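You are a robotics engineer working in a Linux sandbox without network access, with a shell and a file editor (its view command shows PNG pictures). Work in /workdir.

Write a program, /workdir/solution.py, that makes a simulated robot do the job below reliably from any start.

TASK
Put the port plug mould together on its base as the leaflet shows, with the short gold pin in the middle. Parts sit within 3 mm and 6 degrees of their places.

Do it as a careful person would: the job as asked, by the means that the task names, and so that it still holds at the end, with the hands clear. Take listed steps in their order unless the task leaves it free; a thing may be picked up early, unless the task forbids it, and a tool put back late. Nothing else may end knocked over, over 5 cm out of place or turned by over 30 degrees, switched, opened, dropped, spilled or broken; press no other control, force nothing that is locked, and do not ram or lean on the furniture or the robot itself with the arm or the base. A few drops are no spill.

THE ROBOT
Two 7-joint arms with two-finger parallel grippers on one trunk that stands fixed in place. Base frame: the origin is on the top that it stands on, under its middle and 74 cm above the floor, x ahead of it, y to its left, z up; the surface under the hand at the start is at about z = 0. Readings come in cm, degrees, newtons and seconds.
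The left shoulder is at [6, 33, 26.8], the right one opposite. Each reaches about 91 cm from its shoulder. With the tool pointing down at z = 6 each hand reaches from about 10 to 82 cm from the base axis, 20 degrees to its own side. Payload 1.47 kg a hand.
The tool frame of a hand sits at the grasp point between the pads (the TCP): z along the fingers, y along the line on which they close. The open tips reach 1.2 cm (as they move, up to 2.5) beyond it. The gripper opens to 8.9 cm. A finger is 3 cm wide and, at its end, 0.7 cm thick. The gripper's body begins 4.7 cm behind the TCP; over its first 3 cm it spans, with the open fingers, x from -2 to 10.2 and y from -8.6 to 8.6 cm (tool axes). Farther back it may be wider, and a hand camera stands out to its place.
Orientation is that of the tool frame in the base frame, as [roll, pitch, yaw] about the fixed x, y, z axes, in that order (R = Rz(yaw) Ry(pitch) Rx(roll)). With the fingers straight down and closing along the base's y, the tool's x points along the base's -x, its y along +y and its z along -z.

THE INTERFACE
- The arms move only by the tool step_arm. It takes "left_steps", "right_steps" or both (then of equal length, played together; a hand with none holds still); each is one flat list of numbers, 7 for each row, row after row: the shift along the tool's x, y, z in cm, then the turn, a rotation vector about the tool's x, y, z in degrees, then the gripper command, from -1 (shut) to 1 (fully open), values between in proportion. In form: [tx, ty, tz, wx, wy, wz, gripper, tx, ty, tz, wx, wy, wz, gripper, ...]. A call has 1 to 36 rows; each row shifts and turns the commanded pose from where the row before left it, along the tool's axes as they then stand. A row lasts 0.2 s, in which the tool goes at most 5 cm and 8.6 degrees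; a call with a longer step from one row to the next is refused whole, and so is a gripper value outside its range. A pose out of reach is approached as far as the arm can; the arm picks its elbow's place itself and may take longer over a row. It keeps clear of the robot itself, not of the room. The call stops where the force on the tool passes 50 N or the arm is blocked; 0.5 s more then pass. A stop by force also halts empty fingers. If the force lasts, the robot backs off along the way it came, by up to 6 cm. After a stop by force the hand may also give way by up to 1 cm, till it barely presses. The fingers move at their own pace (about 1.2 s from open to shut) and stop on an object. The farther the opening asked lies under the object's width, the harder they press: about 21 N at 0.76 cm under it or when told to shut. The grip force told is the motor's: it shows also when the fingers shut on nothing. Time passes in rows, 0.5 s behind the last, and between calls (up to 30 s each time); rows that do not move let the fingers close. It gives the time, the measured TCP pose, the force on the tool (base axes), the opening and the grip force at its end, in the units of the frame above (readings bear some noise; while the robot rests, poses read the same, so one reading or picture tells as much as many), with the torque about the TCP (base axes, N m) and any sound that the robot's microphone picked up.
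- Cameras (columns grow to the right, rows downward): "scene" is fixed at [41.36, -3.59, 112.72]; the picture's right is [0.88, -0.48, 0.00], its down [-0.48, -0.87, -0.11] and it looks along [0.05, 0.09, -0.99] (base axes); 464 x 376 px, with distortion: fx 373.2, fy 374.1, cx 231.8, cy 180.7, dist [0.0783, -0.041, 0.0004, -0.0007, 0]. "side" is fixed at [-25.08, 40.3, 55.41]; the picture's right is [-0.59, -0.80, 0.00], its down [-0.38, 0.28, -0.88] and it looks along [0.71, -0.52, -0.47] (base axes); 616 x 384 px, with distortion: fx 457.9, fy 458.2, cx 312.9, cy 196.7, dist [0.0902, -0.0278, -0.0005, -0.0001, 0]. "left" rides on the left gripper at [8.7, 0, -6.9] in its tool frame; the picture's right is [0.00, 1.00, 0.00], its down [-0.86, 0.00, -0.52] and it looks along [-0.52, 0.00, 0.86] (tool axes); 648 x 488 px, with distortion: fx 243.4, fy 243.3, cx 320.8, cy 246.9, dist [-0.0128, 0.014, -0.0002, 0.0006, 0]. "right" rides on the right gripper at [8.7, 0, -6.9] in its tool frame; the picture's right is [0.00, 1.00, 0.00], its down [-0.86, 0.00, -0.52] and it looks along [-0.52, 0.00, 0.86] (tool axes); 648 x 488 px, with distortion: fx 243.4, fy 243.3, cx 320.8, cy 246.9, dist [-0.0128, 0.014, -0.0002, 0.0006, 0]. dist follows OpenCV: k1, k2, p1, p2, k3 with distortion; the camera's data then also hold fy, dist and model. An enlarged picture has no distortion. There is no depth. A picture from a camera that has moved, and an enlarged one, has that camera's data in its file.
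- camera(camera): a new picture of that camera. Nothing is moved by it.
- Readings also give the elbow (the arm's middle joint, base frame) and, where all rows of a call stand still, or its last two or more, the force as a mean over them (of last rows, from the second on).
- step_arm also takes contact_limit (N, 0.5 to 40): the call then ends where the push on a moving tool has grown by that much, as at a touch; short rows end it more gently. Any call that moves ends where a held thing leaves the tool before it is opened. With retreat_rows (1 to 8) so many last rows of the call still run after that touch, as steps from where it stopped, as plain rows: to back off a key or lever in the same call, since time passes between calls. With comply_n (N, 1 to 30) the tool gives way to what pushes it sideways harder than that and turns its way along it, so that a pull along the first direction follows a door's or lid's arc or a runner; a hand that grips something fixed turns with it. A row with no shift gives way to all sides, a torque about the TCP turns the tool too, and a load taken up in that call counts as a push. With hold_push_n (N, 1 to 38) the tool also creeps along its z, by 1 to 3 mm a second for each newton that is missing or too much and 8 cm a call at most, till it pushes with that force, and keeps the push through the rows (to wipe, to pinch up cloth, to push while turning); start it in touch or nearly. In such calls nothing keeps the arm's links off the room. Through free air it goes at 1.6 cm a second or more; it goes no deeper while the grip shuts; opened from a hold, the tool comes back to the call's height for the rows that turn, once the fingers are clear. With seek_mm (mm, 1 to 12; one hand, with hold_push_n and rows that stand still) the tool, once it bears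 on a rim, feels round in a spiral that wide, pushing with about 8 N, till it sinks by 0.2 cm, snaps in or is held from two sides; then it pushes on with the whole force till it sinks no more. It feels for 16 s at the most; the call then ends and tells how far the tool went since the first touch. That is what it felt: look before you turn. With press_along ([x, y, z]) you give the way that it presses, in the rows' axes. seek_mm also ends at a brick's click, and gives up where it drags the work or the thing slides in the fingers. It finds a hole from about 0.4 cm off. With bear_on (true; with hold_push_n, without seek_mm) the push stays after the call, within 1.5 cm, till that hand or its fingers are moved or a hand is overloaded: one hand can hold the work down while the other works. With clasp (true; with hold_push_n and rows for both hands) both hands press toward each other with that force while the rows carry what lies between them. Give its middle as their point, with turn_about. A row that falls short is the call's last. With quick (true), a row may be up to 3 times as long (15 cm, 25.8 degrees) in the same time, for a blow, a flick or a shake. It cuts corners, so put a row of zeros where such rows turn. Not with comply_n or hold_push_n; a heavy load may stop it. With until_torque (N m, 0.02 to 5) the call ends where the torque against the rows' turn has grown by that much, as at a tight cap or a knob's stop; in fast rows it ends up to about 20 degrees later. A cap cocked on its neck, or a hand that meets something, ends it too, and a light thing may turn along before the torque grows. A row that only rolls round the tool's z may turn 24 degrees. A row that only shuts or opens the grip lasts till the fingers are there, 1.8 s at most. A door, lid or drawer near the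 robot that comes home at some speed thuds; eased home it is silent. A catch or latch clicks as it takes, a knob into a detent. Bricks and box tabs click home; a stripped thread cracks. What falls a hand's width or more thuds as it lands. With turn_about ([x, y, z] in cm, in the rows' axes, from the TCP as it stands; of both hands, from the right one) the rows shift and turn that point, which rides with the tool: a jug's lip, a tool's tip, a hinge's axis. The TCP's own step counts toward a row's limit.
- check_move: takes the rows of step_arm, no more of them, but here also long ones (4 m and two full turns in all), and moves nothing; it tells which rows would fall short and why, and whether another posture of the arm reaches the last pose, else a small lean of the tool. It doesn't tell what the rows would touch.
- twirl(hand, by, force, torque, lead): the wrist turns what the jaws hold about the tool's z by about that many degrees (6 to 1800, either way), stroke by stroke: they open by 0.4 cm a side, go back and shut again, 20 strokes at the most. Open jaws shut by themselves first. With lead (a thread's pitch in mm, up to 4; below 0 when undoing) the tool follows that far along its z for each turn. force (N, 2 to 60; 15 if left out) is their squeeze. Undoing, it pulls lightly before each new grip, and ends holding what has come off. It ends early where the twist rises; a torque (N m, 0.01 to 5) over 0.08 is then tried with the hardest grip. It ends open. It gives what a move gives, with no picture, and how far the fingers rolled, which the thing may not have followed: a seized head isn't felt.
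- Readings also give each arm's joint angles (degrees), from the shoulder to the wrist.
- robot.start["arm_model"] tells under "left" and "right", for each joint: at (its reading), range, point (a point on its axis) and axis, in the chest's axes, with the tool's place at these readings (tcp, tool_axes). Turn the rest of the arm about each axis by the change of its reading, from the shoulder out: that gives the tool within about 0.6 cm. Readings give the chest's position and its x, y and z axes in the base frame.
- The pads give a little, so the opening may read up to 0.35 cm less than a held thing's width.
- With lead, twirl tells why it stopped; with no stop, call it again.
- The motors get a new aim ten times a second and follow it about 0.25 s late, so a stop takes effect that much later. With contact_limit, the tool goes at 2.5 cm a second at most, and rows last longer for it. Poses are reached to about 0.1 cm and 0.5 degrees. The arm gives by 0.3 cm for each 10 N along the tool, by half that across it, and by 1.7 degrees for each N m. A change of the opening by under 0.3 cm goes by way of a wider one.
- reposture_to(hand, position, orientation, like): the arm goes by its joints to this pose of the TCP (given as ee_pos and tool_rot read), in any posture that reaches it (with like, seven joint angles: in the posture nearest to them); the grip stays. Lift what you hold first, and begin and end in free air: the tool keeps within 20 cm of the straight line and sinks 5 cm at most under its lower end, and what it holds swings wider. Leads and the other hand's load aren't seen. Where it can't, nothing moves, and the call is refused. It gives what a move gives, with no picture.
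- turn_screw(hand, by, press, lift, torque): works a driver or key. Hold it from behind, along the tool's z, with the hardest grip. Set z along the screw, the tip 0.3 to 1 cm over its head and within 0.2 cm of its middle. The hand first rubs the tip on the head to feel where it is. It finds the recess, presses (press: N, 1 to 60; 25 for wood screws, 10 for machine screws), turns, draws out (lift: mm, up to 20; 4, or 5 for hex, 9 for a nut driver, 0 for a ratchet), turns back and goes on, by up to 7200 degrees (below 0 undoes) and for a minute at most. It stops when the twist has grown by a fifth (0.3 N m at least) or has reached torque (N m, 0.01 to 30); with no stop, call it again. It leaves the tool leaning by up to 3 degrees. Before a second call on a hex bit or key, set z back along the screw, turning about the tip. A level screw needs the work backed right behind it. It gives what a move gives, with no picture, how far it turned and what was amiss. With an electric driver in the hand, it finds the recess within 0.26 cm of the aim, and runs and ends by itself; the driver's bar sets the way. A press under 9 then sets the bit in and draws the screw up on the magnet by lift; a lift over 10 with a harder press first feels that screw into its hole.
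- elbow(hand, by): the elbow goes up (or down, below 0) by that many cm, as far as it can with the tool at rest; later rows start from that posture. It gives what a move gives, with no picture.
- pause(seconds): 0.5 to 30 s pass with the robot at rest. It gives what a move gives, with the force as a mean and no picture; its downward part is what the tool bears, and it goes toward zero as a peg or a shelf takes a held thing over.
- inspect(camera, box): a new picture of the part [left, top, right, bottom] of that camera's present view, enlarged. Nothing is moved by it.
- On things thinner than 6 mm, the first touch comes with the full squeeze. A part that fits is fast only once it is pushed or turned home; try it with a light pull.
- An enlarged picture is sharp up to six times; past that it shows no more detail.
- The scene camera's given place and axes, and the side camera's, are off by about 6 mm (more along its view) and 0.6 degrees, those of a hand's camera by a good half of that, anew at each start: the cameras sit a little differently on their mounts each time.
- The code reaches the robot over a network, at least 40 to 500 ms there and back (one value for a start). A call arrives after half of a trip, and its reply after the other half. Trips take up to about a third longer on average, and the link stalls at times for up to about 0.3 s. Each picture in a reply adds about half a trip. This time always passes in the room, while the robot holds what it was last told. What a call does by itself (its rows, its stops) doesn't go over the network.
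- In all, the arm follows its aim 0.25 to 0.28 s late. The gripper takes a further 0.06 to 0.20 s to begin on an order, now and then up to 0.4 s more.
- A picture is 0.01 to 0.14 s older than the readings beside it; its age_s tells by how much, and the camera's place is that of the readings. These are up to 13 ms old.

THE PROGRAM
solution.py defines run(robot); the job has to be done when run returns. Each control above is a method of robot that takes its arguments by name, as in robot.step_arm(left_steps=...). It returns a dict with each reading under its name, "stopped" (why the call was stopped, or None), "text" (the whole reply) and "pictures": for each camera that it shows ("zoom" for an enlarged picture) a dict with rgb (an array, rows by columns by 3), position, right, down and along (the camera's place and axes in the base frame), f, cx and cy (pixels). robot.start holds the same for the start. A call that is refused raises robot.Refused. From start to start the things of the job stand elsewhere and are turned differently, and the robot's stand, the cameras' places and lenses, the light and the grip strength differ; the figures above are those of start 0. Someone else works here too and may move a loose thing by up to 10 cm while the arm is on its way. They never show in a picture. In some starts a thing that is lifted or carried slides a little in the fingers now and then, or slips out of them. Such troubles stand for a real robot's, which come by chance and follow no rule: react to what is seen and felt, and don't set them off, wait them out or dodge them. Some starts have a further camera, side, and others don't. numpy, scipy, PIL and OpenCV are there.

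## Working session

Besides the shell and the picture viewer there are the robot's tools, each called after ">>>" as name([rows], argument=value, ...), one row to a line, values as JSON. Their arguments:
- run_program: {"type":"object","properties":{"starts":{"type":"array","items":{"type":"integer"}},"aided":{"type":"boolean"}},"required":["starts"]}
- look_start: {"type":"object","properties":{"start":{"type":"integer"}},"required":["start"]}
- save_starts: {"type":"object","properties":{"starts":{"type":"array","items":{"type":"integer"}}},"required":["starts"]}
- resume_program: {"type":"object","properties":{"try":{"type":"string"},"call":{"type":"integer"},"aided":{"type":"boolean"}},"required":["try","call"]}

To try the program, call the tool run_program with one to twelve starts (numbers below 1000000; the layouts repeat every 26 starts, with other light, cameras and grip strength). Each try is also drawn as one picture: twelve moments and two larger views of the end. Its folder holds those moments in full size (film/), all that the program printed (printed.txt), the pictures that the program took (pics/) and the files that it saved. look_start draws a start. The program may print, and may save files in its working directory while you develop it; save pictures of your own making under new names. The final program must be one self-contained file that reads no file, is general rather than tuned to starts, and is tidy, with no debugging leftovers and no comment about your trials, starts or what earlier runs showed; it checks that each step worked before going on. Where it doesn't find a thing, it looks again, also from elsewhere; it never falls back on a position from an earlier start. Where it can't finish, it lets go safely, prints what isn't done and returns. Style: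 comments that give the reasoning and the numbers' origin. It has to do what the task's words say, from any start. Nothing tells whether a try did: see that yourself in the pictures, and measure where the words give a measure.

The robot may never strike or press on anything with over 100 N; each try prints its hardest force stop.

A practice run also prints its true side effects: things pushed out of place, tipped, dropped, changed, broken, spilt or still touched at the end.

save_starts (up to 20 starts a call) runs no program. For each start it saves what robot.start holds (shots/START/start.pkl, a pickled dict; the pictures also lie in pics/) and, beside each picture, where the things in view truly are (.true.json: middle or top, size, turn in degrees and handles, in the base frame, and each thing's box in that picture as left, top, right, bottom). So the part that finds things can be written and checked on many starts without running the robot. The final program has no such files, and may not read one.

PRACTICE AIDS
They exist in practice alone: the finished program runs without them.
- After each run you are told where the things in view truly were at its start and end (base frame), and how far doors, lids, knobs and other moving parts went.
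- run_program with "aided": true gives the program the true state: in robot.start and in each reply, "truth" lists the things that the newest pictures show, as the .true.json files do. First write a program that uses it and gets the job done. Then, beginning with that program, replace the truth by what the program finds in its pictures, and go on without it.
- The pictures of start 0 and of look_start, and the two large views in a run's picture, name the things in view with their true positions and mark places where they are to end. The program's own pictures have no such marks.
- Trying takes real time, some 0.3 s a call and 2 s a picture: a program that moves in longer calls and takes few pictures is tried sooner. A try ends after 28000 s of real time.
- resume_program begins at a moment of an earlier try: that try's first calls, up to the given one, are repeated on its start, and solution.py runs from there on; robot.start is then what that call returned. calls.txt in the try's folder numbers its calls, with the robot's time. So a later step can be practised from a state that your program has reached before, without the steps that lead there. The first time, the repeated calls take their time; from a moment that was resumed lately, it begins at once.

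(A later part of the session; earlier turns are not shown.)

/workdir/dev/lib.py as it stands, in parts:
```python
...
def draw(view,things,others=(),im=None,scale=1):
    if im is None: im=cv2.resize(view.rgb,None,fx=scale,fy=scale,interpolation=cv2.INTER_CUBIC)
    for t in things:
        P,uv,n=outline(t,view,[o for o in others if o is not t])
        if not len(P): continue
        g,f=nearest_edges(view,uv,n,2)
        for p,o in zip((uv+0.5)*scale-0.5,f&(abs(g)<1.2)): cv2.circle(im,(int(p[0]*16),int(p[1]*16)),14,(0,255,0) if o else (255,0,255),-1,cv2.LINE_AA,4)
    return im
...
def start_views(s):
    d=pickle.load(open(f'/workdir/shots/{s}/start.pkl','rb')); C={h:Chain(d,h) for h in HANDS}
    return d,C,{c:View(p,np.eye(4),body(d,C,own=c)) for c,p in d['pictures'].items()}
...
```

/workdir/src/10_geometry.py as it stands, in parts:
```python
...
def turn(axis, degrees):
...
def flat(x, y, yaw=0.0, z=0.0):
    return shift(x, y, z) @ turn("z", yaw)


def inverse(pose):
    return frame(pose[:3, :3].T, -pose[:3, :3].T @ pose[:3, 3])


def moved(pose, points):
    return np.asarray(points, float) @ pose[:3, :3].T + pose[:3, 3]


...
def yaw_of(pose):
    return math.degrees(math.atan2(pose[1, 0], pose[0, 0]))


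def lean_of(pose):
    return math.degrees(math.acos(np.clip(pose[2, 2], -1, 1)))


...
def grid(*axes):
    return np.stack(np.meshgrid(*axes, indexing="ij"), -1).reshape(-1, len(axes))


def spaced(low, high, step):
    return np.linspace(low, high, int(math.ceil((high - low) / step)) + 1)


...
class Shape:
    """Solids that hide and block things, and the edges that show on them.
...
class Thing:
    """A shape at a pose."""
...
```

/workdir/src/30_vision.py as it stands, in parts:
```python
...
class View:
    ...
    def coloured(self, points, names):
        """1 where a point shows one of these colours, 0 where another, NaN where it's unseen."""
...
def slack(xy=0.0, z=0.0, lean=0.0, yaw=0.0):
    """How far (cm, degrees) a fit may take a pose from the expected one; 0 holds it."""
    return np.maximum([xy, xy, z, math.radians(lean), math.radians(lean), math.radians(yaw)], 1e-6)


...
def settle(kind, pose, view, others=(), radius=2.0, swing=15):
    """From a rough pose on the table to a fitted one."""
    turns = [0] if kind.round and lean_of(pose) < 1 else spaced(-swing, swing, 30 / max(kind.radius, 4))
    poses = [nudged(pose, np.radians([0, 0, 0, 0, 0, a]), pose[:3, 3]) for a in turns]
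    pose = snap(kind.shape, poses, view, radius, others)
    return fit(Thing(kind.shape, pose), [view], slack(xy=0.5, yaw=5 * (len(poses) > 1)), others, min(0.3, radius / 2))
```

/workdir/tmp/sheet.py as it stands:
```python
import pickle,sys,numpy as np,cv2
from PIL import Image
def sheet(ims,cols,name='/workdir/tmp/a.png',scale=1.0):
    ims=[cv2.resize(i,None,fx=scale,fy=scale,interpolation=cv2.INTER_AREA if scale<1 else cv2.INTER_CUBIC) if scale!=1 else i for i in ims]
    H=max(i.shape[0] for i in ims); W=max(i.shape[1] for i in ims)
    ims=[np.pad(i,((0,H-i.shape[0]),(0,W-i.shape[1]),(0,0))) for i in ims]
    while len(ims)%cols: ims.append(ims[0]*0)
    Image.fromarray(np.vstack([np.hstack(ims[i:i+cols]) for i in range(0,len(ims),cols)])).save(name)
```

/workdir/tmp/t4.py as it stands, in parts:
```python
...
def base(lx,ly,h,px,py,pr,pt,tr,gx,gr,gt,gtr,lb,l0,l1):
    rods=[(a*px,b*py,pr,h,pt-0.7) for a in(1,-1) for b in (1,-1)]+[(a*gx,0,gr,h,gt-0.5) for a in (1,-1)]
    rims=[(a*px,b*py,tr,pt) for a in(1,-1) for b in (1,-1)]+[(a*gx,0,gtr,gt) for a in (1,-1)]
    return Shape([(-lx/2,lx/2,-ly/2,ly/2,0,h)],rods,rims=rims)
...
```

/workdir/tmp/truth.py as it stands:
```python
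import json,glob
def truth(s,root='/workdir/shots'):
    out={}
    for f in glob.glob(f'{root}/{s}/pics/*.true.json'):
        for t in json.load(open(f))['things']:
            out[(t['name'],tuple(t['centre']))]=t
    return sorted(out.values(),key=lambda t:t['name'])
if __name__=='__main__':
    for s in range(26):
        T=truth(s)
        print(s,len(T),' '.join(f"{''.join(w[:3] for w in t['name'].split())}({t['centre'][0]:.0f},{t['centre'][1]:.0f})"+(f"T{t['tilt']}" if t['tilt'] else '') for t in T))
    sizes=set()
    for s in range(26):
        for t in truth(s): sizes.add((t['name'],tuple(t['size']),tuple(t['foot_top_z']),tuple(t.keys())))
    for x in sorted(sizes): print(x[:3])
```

View /workdir/tmp/a.png

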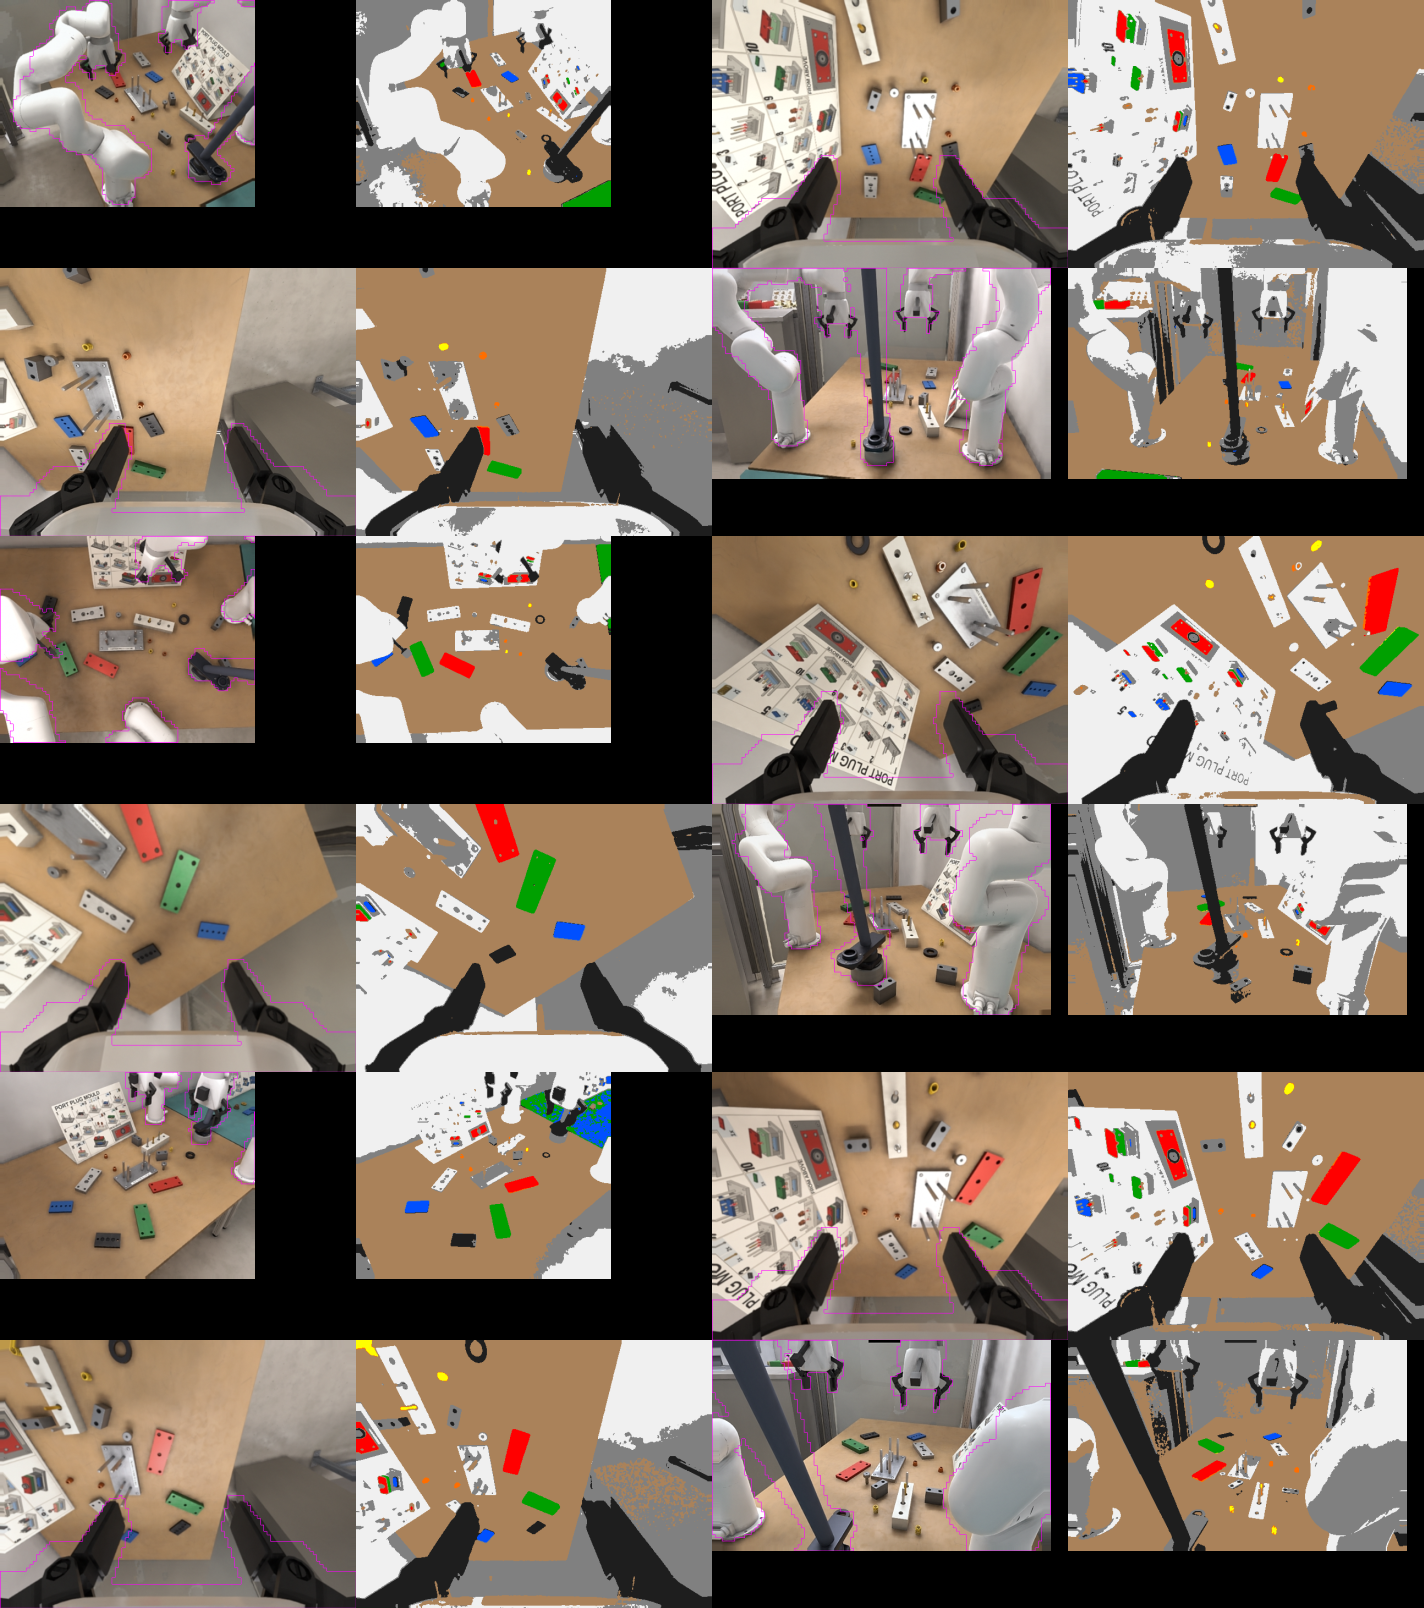

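```bash
cd /workdir; cat > tmp/t8.py <<'E'
exec(open('/workdir/dev/lib.py').read())
B=pickle.load(open('tmp/bases.pkl','rb'))
def leaflet_score(views,base,hyp):
    tip=turn('x',90-LEAFLET_LEAN)
    inside=moved(tip,np.vstack([grid(spaced(-20,20,5),[1.2],[0]),grid([-20,20],[4,8,12,16,22,28],[0]),grid([-10,0,10],[8,16],[0])]))
    outside=np.vstack([grid(spaced(-20,20,5),[-1.2],[0]),moved(tip,grid([-22.2,22.2],[0.5,2,4,6,9,12],[0]))])
    P=np.array([base@turn('z',s)@flat(u,d,a) for s,u,d,a in hyp])
    tot=0
    for v in views:
        for pts,sg in((inside,-1),(outside,1)):
            W=P[:,None,:3,3]+pts@P[:,:3,:3].transpose(0,2,1)
            tot=tot+sg*np.nansum(v.coloured(W,('wood',))-0.5,1)
    return P[tot.argmax()]@tip,tot.max()
ims=[];out={}
for s in range(26):
    t=time.time(); d,C,V=start_views(s); V=[v for c,v in V.items() if c!='side']
    p,sc=leaflet_score(V,B[s],grid([0,180],spaced(-30,30,1.5),spaced(18,32,1),spaced(-9,9,3)))
    rel=inverse(B[s])@p; txt=f'{s} {sc} {rel[:2,3].round(1)} {yaw_of(rel):.0f}'
    F=[]
    for v in V:
        f=fit(Thing(LEAFLET,p),[v],slack(1.5,0.3,2,3),reach=2); rel=inverse(B[s])@f.pose; F.append(f)
        txt+=f' | {rel[:3,3].round(1)} {yaw_of(rel):.1f} {90-lean_of(rel):.1f} {f.share:.2f} {f.count}'
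    print(txt,round(time.time()-t,1)); out[s]=p
    if s%4==0: ims+=[draw(v,[Thing(LEAFLET,f.pose)]) for v,f in zip(V,F)]
pickle.dump(out,open('tmp/leaf.pkl','wb'))
sheet(ims[:18],3,scale=0.7)
E
python3 tmp/t8.py
```

```text
0 49.5 [  4.5 -23. ] 180 | [  4.2 -22.1   0. ] -178.3 29.1 0.90 98 | [  4.2 -22.6   0.1] -178.8 29.7 0.92 107 | [  3.6 -22.4   0. ] -179.0 28.8 0.94 32 0.6
1 46.0 [-4.5 24. ] -3 | [-3.7 24.   0.1] -2.2 28.8 0.93 102 | [-3.7 23.3  0. ] -3.1 29.0 0.87 31 | [-3.3 24.4  0.1] -2.8 28.8 0.92 36 0.6
2 48.0 [-3. 23.] -3 | [-2.5 24.2  0. ] -2.4 29.0 0.92 129 | [-2.8 22.9  0. ] -2.9 28.6 0.92 12 | [-2.8 23.8  0.1] -2.9 28.3 0.86 87 0.6
3 44.0 [ -6. -25.] 171 | [ -6.6 -24.3  -0.1] 171.4 29.5 0.96 146 | [ -6.7 -25.1   0.1] 171.5 28.9 0.90 58 | [ -6. -25.   0.] 170.9 28.6 1.00 8 0.5
4 32.5 [-1.5 23. ] 3 | [-2.  22.3 -0. ] 1.8 28.1 0.83 117 | [-1.5 23.  -0. ] 3.0 28.5 0.00 0 | [-1.4 23.3  0.3] 2.4 28.9 0.95 58 0.5
5 48.5 [  6. -24.] 177 | [  5.8 -24.1  -0. ] 177.3 28.4 1.00 27 | [  6.5 -23.7   0. ] 177.7 29.1 1.00 105 | [  6.5 -23.7   0. ] 177.3 28.6 0.86 22 0.6
6 50.5 [  4.5 -24. ] -177 | [  4.3 -24.1  -0. ] -177.6 28.6 0.97 30 | [  5.1 -24.1   0.1] -177.4 29.2 0.58 137 | [  5.  -23.5   0. ] -176.7 28.7 0.65 43 0.5
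7 40.5 [ 6. 23.] -6 | [ 5.4 23.9  0. ] -5.3 29.0 0.91 100 | [ 6.2 22.8  0. ] -5.4 29.0 0.90 31 | [ 6.3 23.   0.3] -5.2 28.0 0.84 57 0.5
8 51.0 [ 6. 23.] 0 | [ 5.7 23.4  0. ] -2.5 29.0 0.90 93 | [ 6.2 22.5  0. ] -0.6 28.7 0.91 35 | [ 5.6 22.7 -0. ] -1.1 29.0 0.97 69 0.5
9 54.0 [ 10.5 -24. ] 177 | [ 11.5 -24.1   0. ] 177.8 28.3 0.86 115 | [ 10.4 -24.8   0.1] 177.2 28.4 0.94 65 | [ 11.  -23.5   0. ] 177.2 29.1 0.97 39 0.5
10 45.0 [ -9. -25.] -177 | [ -8.9 -25.6   0. ] -175.8 28.5 0.79 94 | [ -8.6 -25.1   0. ] -176.7 28.4 0.88 17 | [ -8.7 -24.9   0. ] -177.0 28.6 0.92 26 0.5
11 30.5 [  0. -28.] 180 | [  0.5 -28.6   0. ] 179.0 28.5 0.63 87 | [ -0.2 -28.   -0. ] 179.8 28.5 0.42 24 | [  0.1 -28.    0. ] 179.9 28.6 1.00 7 0.5
12 47.5 [  7.5 -24. ] 180 | [  7.1 -24.5  -0. ] 177.5 29.5 0.88 104 | [  8.  -24.1   0.2] -179.2 29.2 0.89 96 | [  8.3 -23.9   0. ] 179.6 28.6 1.00 24 0.6
13 41.5 [  9. -24.] 174 | [  8.1 -24.   -0.1] 173.6 28.2 0.46 81 | [ 10.  -24.4   0.4] 174.4 29.5 0.98 128 | [  8.9 -24.3   0. ] 173.8 28.7 0.84 31 0.6
14 43.0 [ 0. 26.] -0 | [-0.2 25.5  0. ] -0.4 28.7 0.94 89 | [-0. 26. -0.] 0.3 28.6 1.00 12 | [-0.2 26.8  0.1] 0.2 27.9 0.81 21 0.5
15 52.0 [  7.5 -25. ] 177 | [  8.5 -24.7   0. ] 176.7 29.1 0.97 100 | [  8.1 -25.5   0.4] 177.1 29.4 0.98 125 | [  8.2 -25.    0. ] 177.0 28.8 0.80 30 0.6
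16 51.5 [ -7.5 -26. ] 180 | [ -7.7 -25.4   0. ] 179.8 28.3 0.94 70 | [ -8.5 -26.    0.2] -178.5 29.3 0.70 110 | [ -8.1 -25.9   0. ] -179.6 28.5 0.88 52 0.5
17 51.5 [ -4.5 -24. ] -177 | [ -5.2 -24.9   0.2] -174.6 29.2 0.69 141 | [ -4.6 -24.    0.1] -175.5 29.9 0.95 101 | [ -4.4 -23.9   0. ] -177.1 28.6 1.00 19 0.5
18 44.5 [  3. -24.] 180 | [  2.8 -22.8   0. ] -179.3 28.3 0.86 35 | [  3.1 -23.8  -0. ] -179.2 29.8 0.96 81 | [  2.9 -24.    0. ] -179.7 28.5 0.92 24 0.5
19 61.5 [  4.5 -26. ] 180 | [  4.4 -26.2   0. ] 179.4 28.7 0.88 115 | [  5.2 -25.3  -0. ] 179.3 29.3 0.99 94 | [  4.6 -25.6   0.1] -179.3 28.8 0.71 52 0.5
20 46.0 [ -6. -22.] 174 | [ -5.1 -22.5   0. ] 173.5 28.8 0.97 59 | [ -5.6 -22.4   0. ] 172.7 29.9 0.81 75 | [ -6.4 -22.4   0. ] 173.1 28.5 0.92 59 0.5
21 40.5 [-3. 27.] -3 | [-3.1 26.9 -0. ] -1.7 28.6 0.95 63 | [-2.2 26.7  0. ] -2.6 28.6 0.87 30 | [-1.9 26.5 -0.2] -0.3 28.7 0.97 66 0.5
22 52.0 [ -3. -27.] -174 | [ -3.6 -27.7   0.2] -176.7 28.4 0.78 175 | [ -2.9 -26.8   0.1] -173.3 28.2 0.79 68 | [ -2.8 -27.2   0. ] -174.6 28.9 0.89 36 0.5
23 27.0 [  4.5 -27. ] 171 | [  3.6 -25.7   0. ] 171.7 27.9 0.88 81 | [  4.8 -26.4   0. ] 171.6 29.3 0.85 48 | [  4.5 -27.    0. ] 171.0 28.5 0.00 0 0.5
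24 48.5 [  1.5 -27. ] 180 | [  1.1 -26.7   0. ] -178.9 28.8 0.94 108 | [  0.8 -26.7   0.1] -177.9 29.3 0.92 161 | [  0.8 -27.    0. ] -179.6 28.5 0.82 44 0.5
25 43.0 [ -7.5 -26. ] 174 | [ -8.5 -24.8  -0.1] 175.7 29.0 0.94 102 | [ -8.  -25.9   0.1] 175.1 28.2 0.84 50 | [ -7.3 -26.    0. ] 173.8 28.7 0.91 22 0.5
```

View /workdir/tmp/a.png

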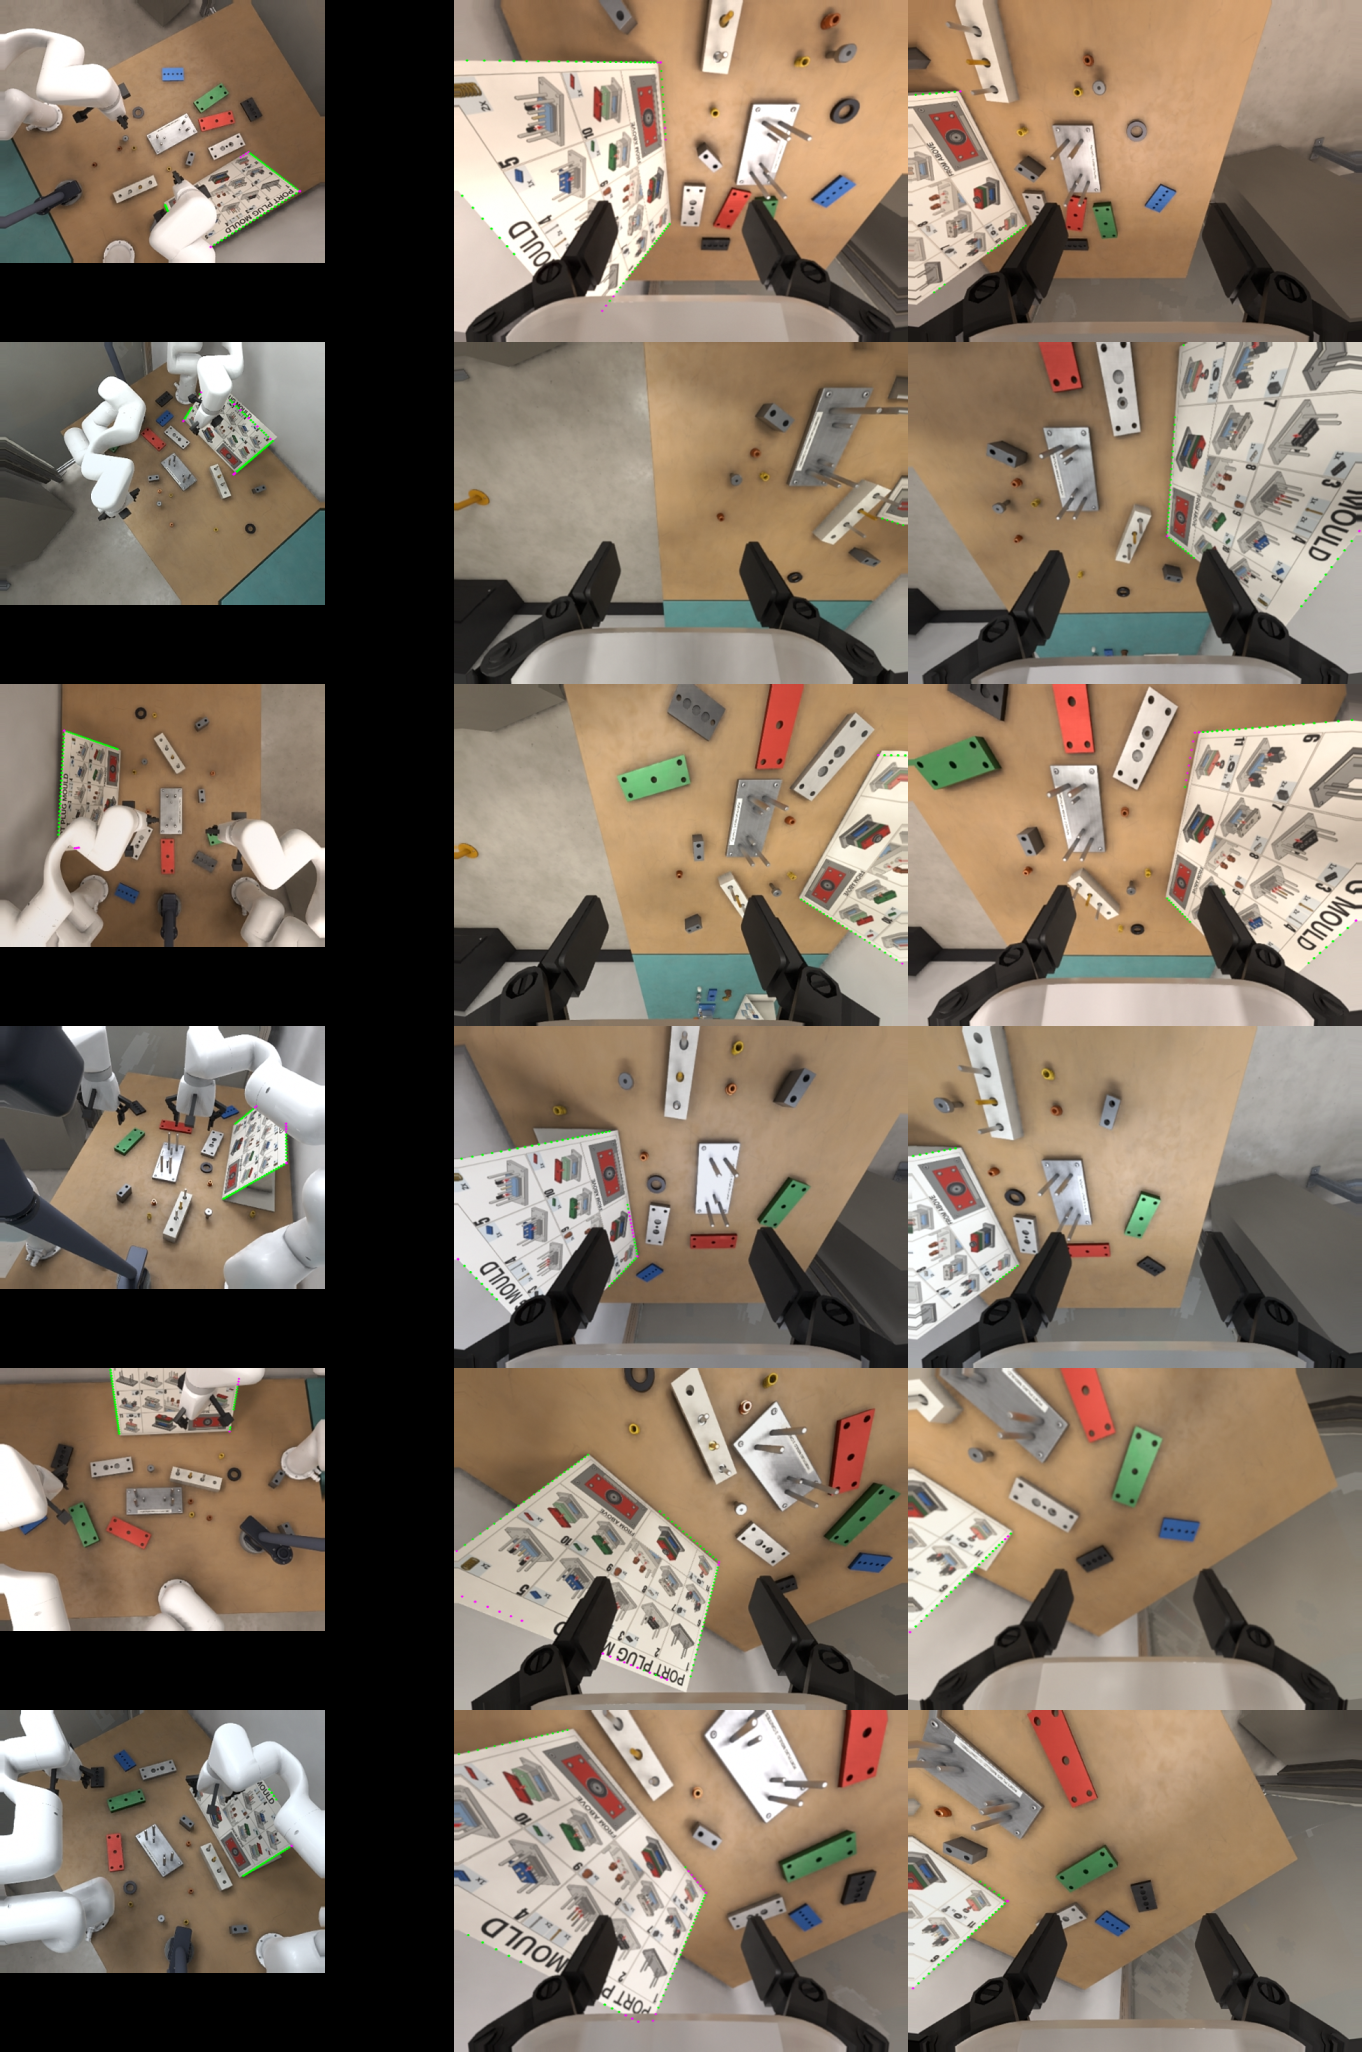

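```bash
cd /workdir; cat > tmp/t9.py <<'E'
exec(open('/workdir/dev/lib.py').read())
B=pickle.load(open('tmp/bases.pkl','rb')); Lf=pickle.load(open('tmp/leaf.pkl','rb'))
ims=[]
for s in range(26):
    d,C,V=start_views(s)
    room=B[s] if (inverse(B[s])@Lf[s])[1,3]>0 else B[s]@turn('z',180)
    txt=f'{s:2d} '
    for c,v in V.items():
        if c=='side': continue
        v.blockers+= [Thing(LEAFLET,Lf[s]),Thing(Shape([(-22,22,0,19,0,0.2)]),flat(*Lf[s][:2,3],yaw_of(Lf[s])))]
        f=settle(BASE,room,v); r=f.pose if f.share>0.55 else room
        xs=np.arange(-80,80,0.25); ys=np.arange(-60,65,0.25)
        W=v.coloured(moved(r,grid(xs,ys,[0])),('wood',)).reshape(len(xs),len(ys))
        e=[]
        for ax,co,sg in((0,xs,-1),(0,xs,1),(1,ys,-1),(1,ys,1)):
            D=np.nansum((np.roll(W,2,ax)-np.roll(W,-2,ax))*sg,1-ax)*(co*sg>25); D=np.convolve(D,[1,2,3,2,1],'same')/9; k=D.argmax(); e.append(f'{co[k]:6.1f}' if D[k]>40 else '     -')
        txt+=''.join(e)+' |'
    print(txt,[moved(inverse(room),C[h].shoulder)[:2].round(0) for h in HANDS])
E
python3 tmp/t9.py; python3 - <<'E'
import sys; sys.path.insert(0,'/workdir/tmp')
from sheet import *
sheet([np.array(Image.open(f'/workdir/shots/{s}/pics/000_{c}.png').convert('RGB')) for s,c in [(4,'scene'),(4,'side'),(1,'side'),(21,'scene'),(21,'side'),(14,'side'),(12,'scene'),(19,'side'),(25,'scene')]],3,scale=0.85)
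E
```

```text
 0  -61.0  61.0 -39.5     - | -60.5     - -38.8     - | -61.5     - -39.5     - | [array([ 43., -33.]), array([43., 33.])]
 1  -61.2     - -39.0  48.8 |     -  60.5 -39.0  48.2 |     -  61.0 -39.0     - | [array([-35.,  33.]), array([-35., -33.])]
 2  -61.5     - -39.5     - |     -  61.2 -39.0  49.0 |     -  61.5 -39.2     - | [array([-44.,  34.]), array([-45., -32.])]
 3  -60.5  61.2     -  48.8 | -61.2     - -39.2     - | -78.2     - -39.0  47.5 | [array([ 43., -33.]), array([43., 33.])]
 4  -62.0  61.8 -39.5  49.5 |     -  58.2 -39.2  45.8 |     -  62.0 -39.8     - | [array([-35.,  34.]), array([-35., -32.])]
 5      -  61.5 -39.5  49.2 | -61.0     - -38.8  48.5 | -62.0     - -39.2     - | [array([ 43., -33.]), array([43., 33.])]
 6  -61.0  61.8 -39.2  49.2 | -62.0     - -39.5  48.8 | -62.5     - -39.8     - | [array([ 44., -32.]), array([44., 34.])]
 7  -61.2  61.0 -39.5  49.5 |     -  61.0 -39.2     - |     -  62.2 -39.2     - | [array([-45.,  34.]), array([-45., -32.])]
 8      -     - -39.8  49.5 |     -  62.2 -39.5     - |     -  59.8 -38.0     - | [array([-35.,  33.]), array([-34., -33.])]
 9  -61.5  61.2 -39.5  49.2 | -61.8     - -39.8     - | -62.2     - -39.2     - | [array([ 33., -32.]), array([34., 34.])]
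10  -61.8     - -39.5  49.8 | -62.2     - -39.5     - | -61.8     - -39.0  49.0 | [array([ 43., -32.]), array([43., 34.])]
11  -61.8     - -39.2     - | -62.5     - -40.2     - | -62.2     - -39.5  49.0 | [array([ 33., -32.]), array([34., 34.])]
12  -61.0     - -39.0  48.5 | -62.2     - -40.0  49.2 | -61.0     - -39.2     - | [array([ 43., -32.]), array([43., 34.])]
13  -60.8  61.2 -39.0     - | -62.2     - -39.5  49.0 | -61.8     - -39.2     - | [array([ 43., -32.]), array([43., 34.])]
14      -  60.8 -39.0  25.5 |     -  62.0 -39.2  50.0 |     -  61.8 -40.0     - | [array([-34.,  34.]), array([-35., -32.])]
15  -59.8     -     -  48.5 | -61.8     - -40.0  49.2 | -62.8     - -39.5  49.8 | [array([ 43., -32.]), array([43., 34.])]
16      -  61.2 -39.2  49.5 | -62.8     -     -  49.8 | -60.5     - -38.2  48.5 | [array([  7., -33.]), array([54., 13.])]
17  -62.5     - -39.5  50.0 | -61.8     - -39.2  49.2 | -63.0     - -39.5  49.8 | [array([ 34., -33.]), array([34., 33.])]
18  -61.5     - -39.5     - | -60.0     -     -  48.5 | -61.8     - -39.2     - | [array([  7., -34.]), array([54., 13.])]
19  -61.2  61.2 -39.5  49.2 | -61.2     - -39.2  48.5 | -62.0     - -39.2  25.5 | [array([ 44., -32.]), array([44., 34.])]
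20  -61.2     - -39.0  49.0 | -61.8     -     -  49.0 | -61.0     - -39.2  49.0 | [array([  7., -34.]), array([54., 13.])]
21  -61.2  60.8 -39.0  49.0 |     -  60.2 -39.0  48.5 |     -  60.5 -39.0  26.5 | [array([-45.,  33.]), array([-45., -33.])]
22  -62.0  62.0 -40.2  49.5 | -61.5     - -39.8     - | -61.5     - -39.5     - | [array([ 43., -32.]), array([43., 34.])]
23  -61.5  62.2 -39.8  50.0 | -63.0     - -40.0     - | -61.0     - -39.0     - | [array([ 34., -32.]), array([34., 34.])]
24  -61.2     - -39.2  49.0 | -61.0     -     -  49.0 | -60.8     - -38.8     - | [array([  7., -34.]), array([54., 13.])]
25  -59.8     - -39.2  26.2 | -62.0     - -39.2     - | -62.2     - -39.5  49.0 | [array([ 43., -32.]), array([43., 34.])]
```

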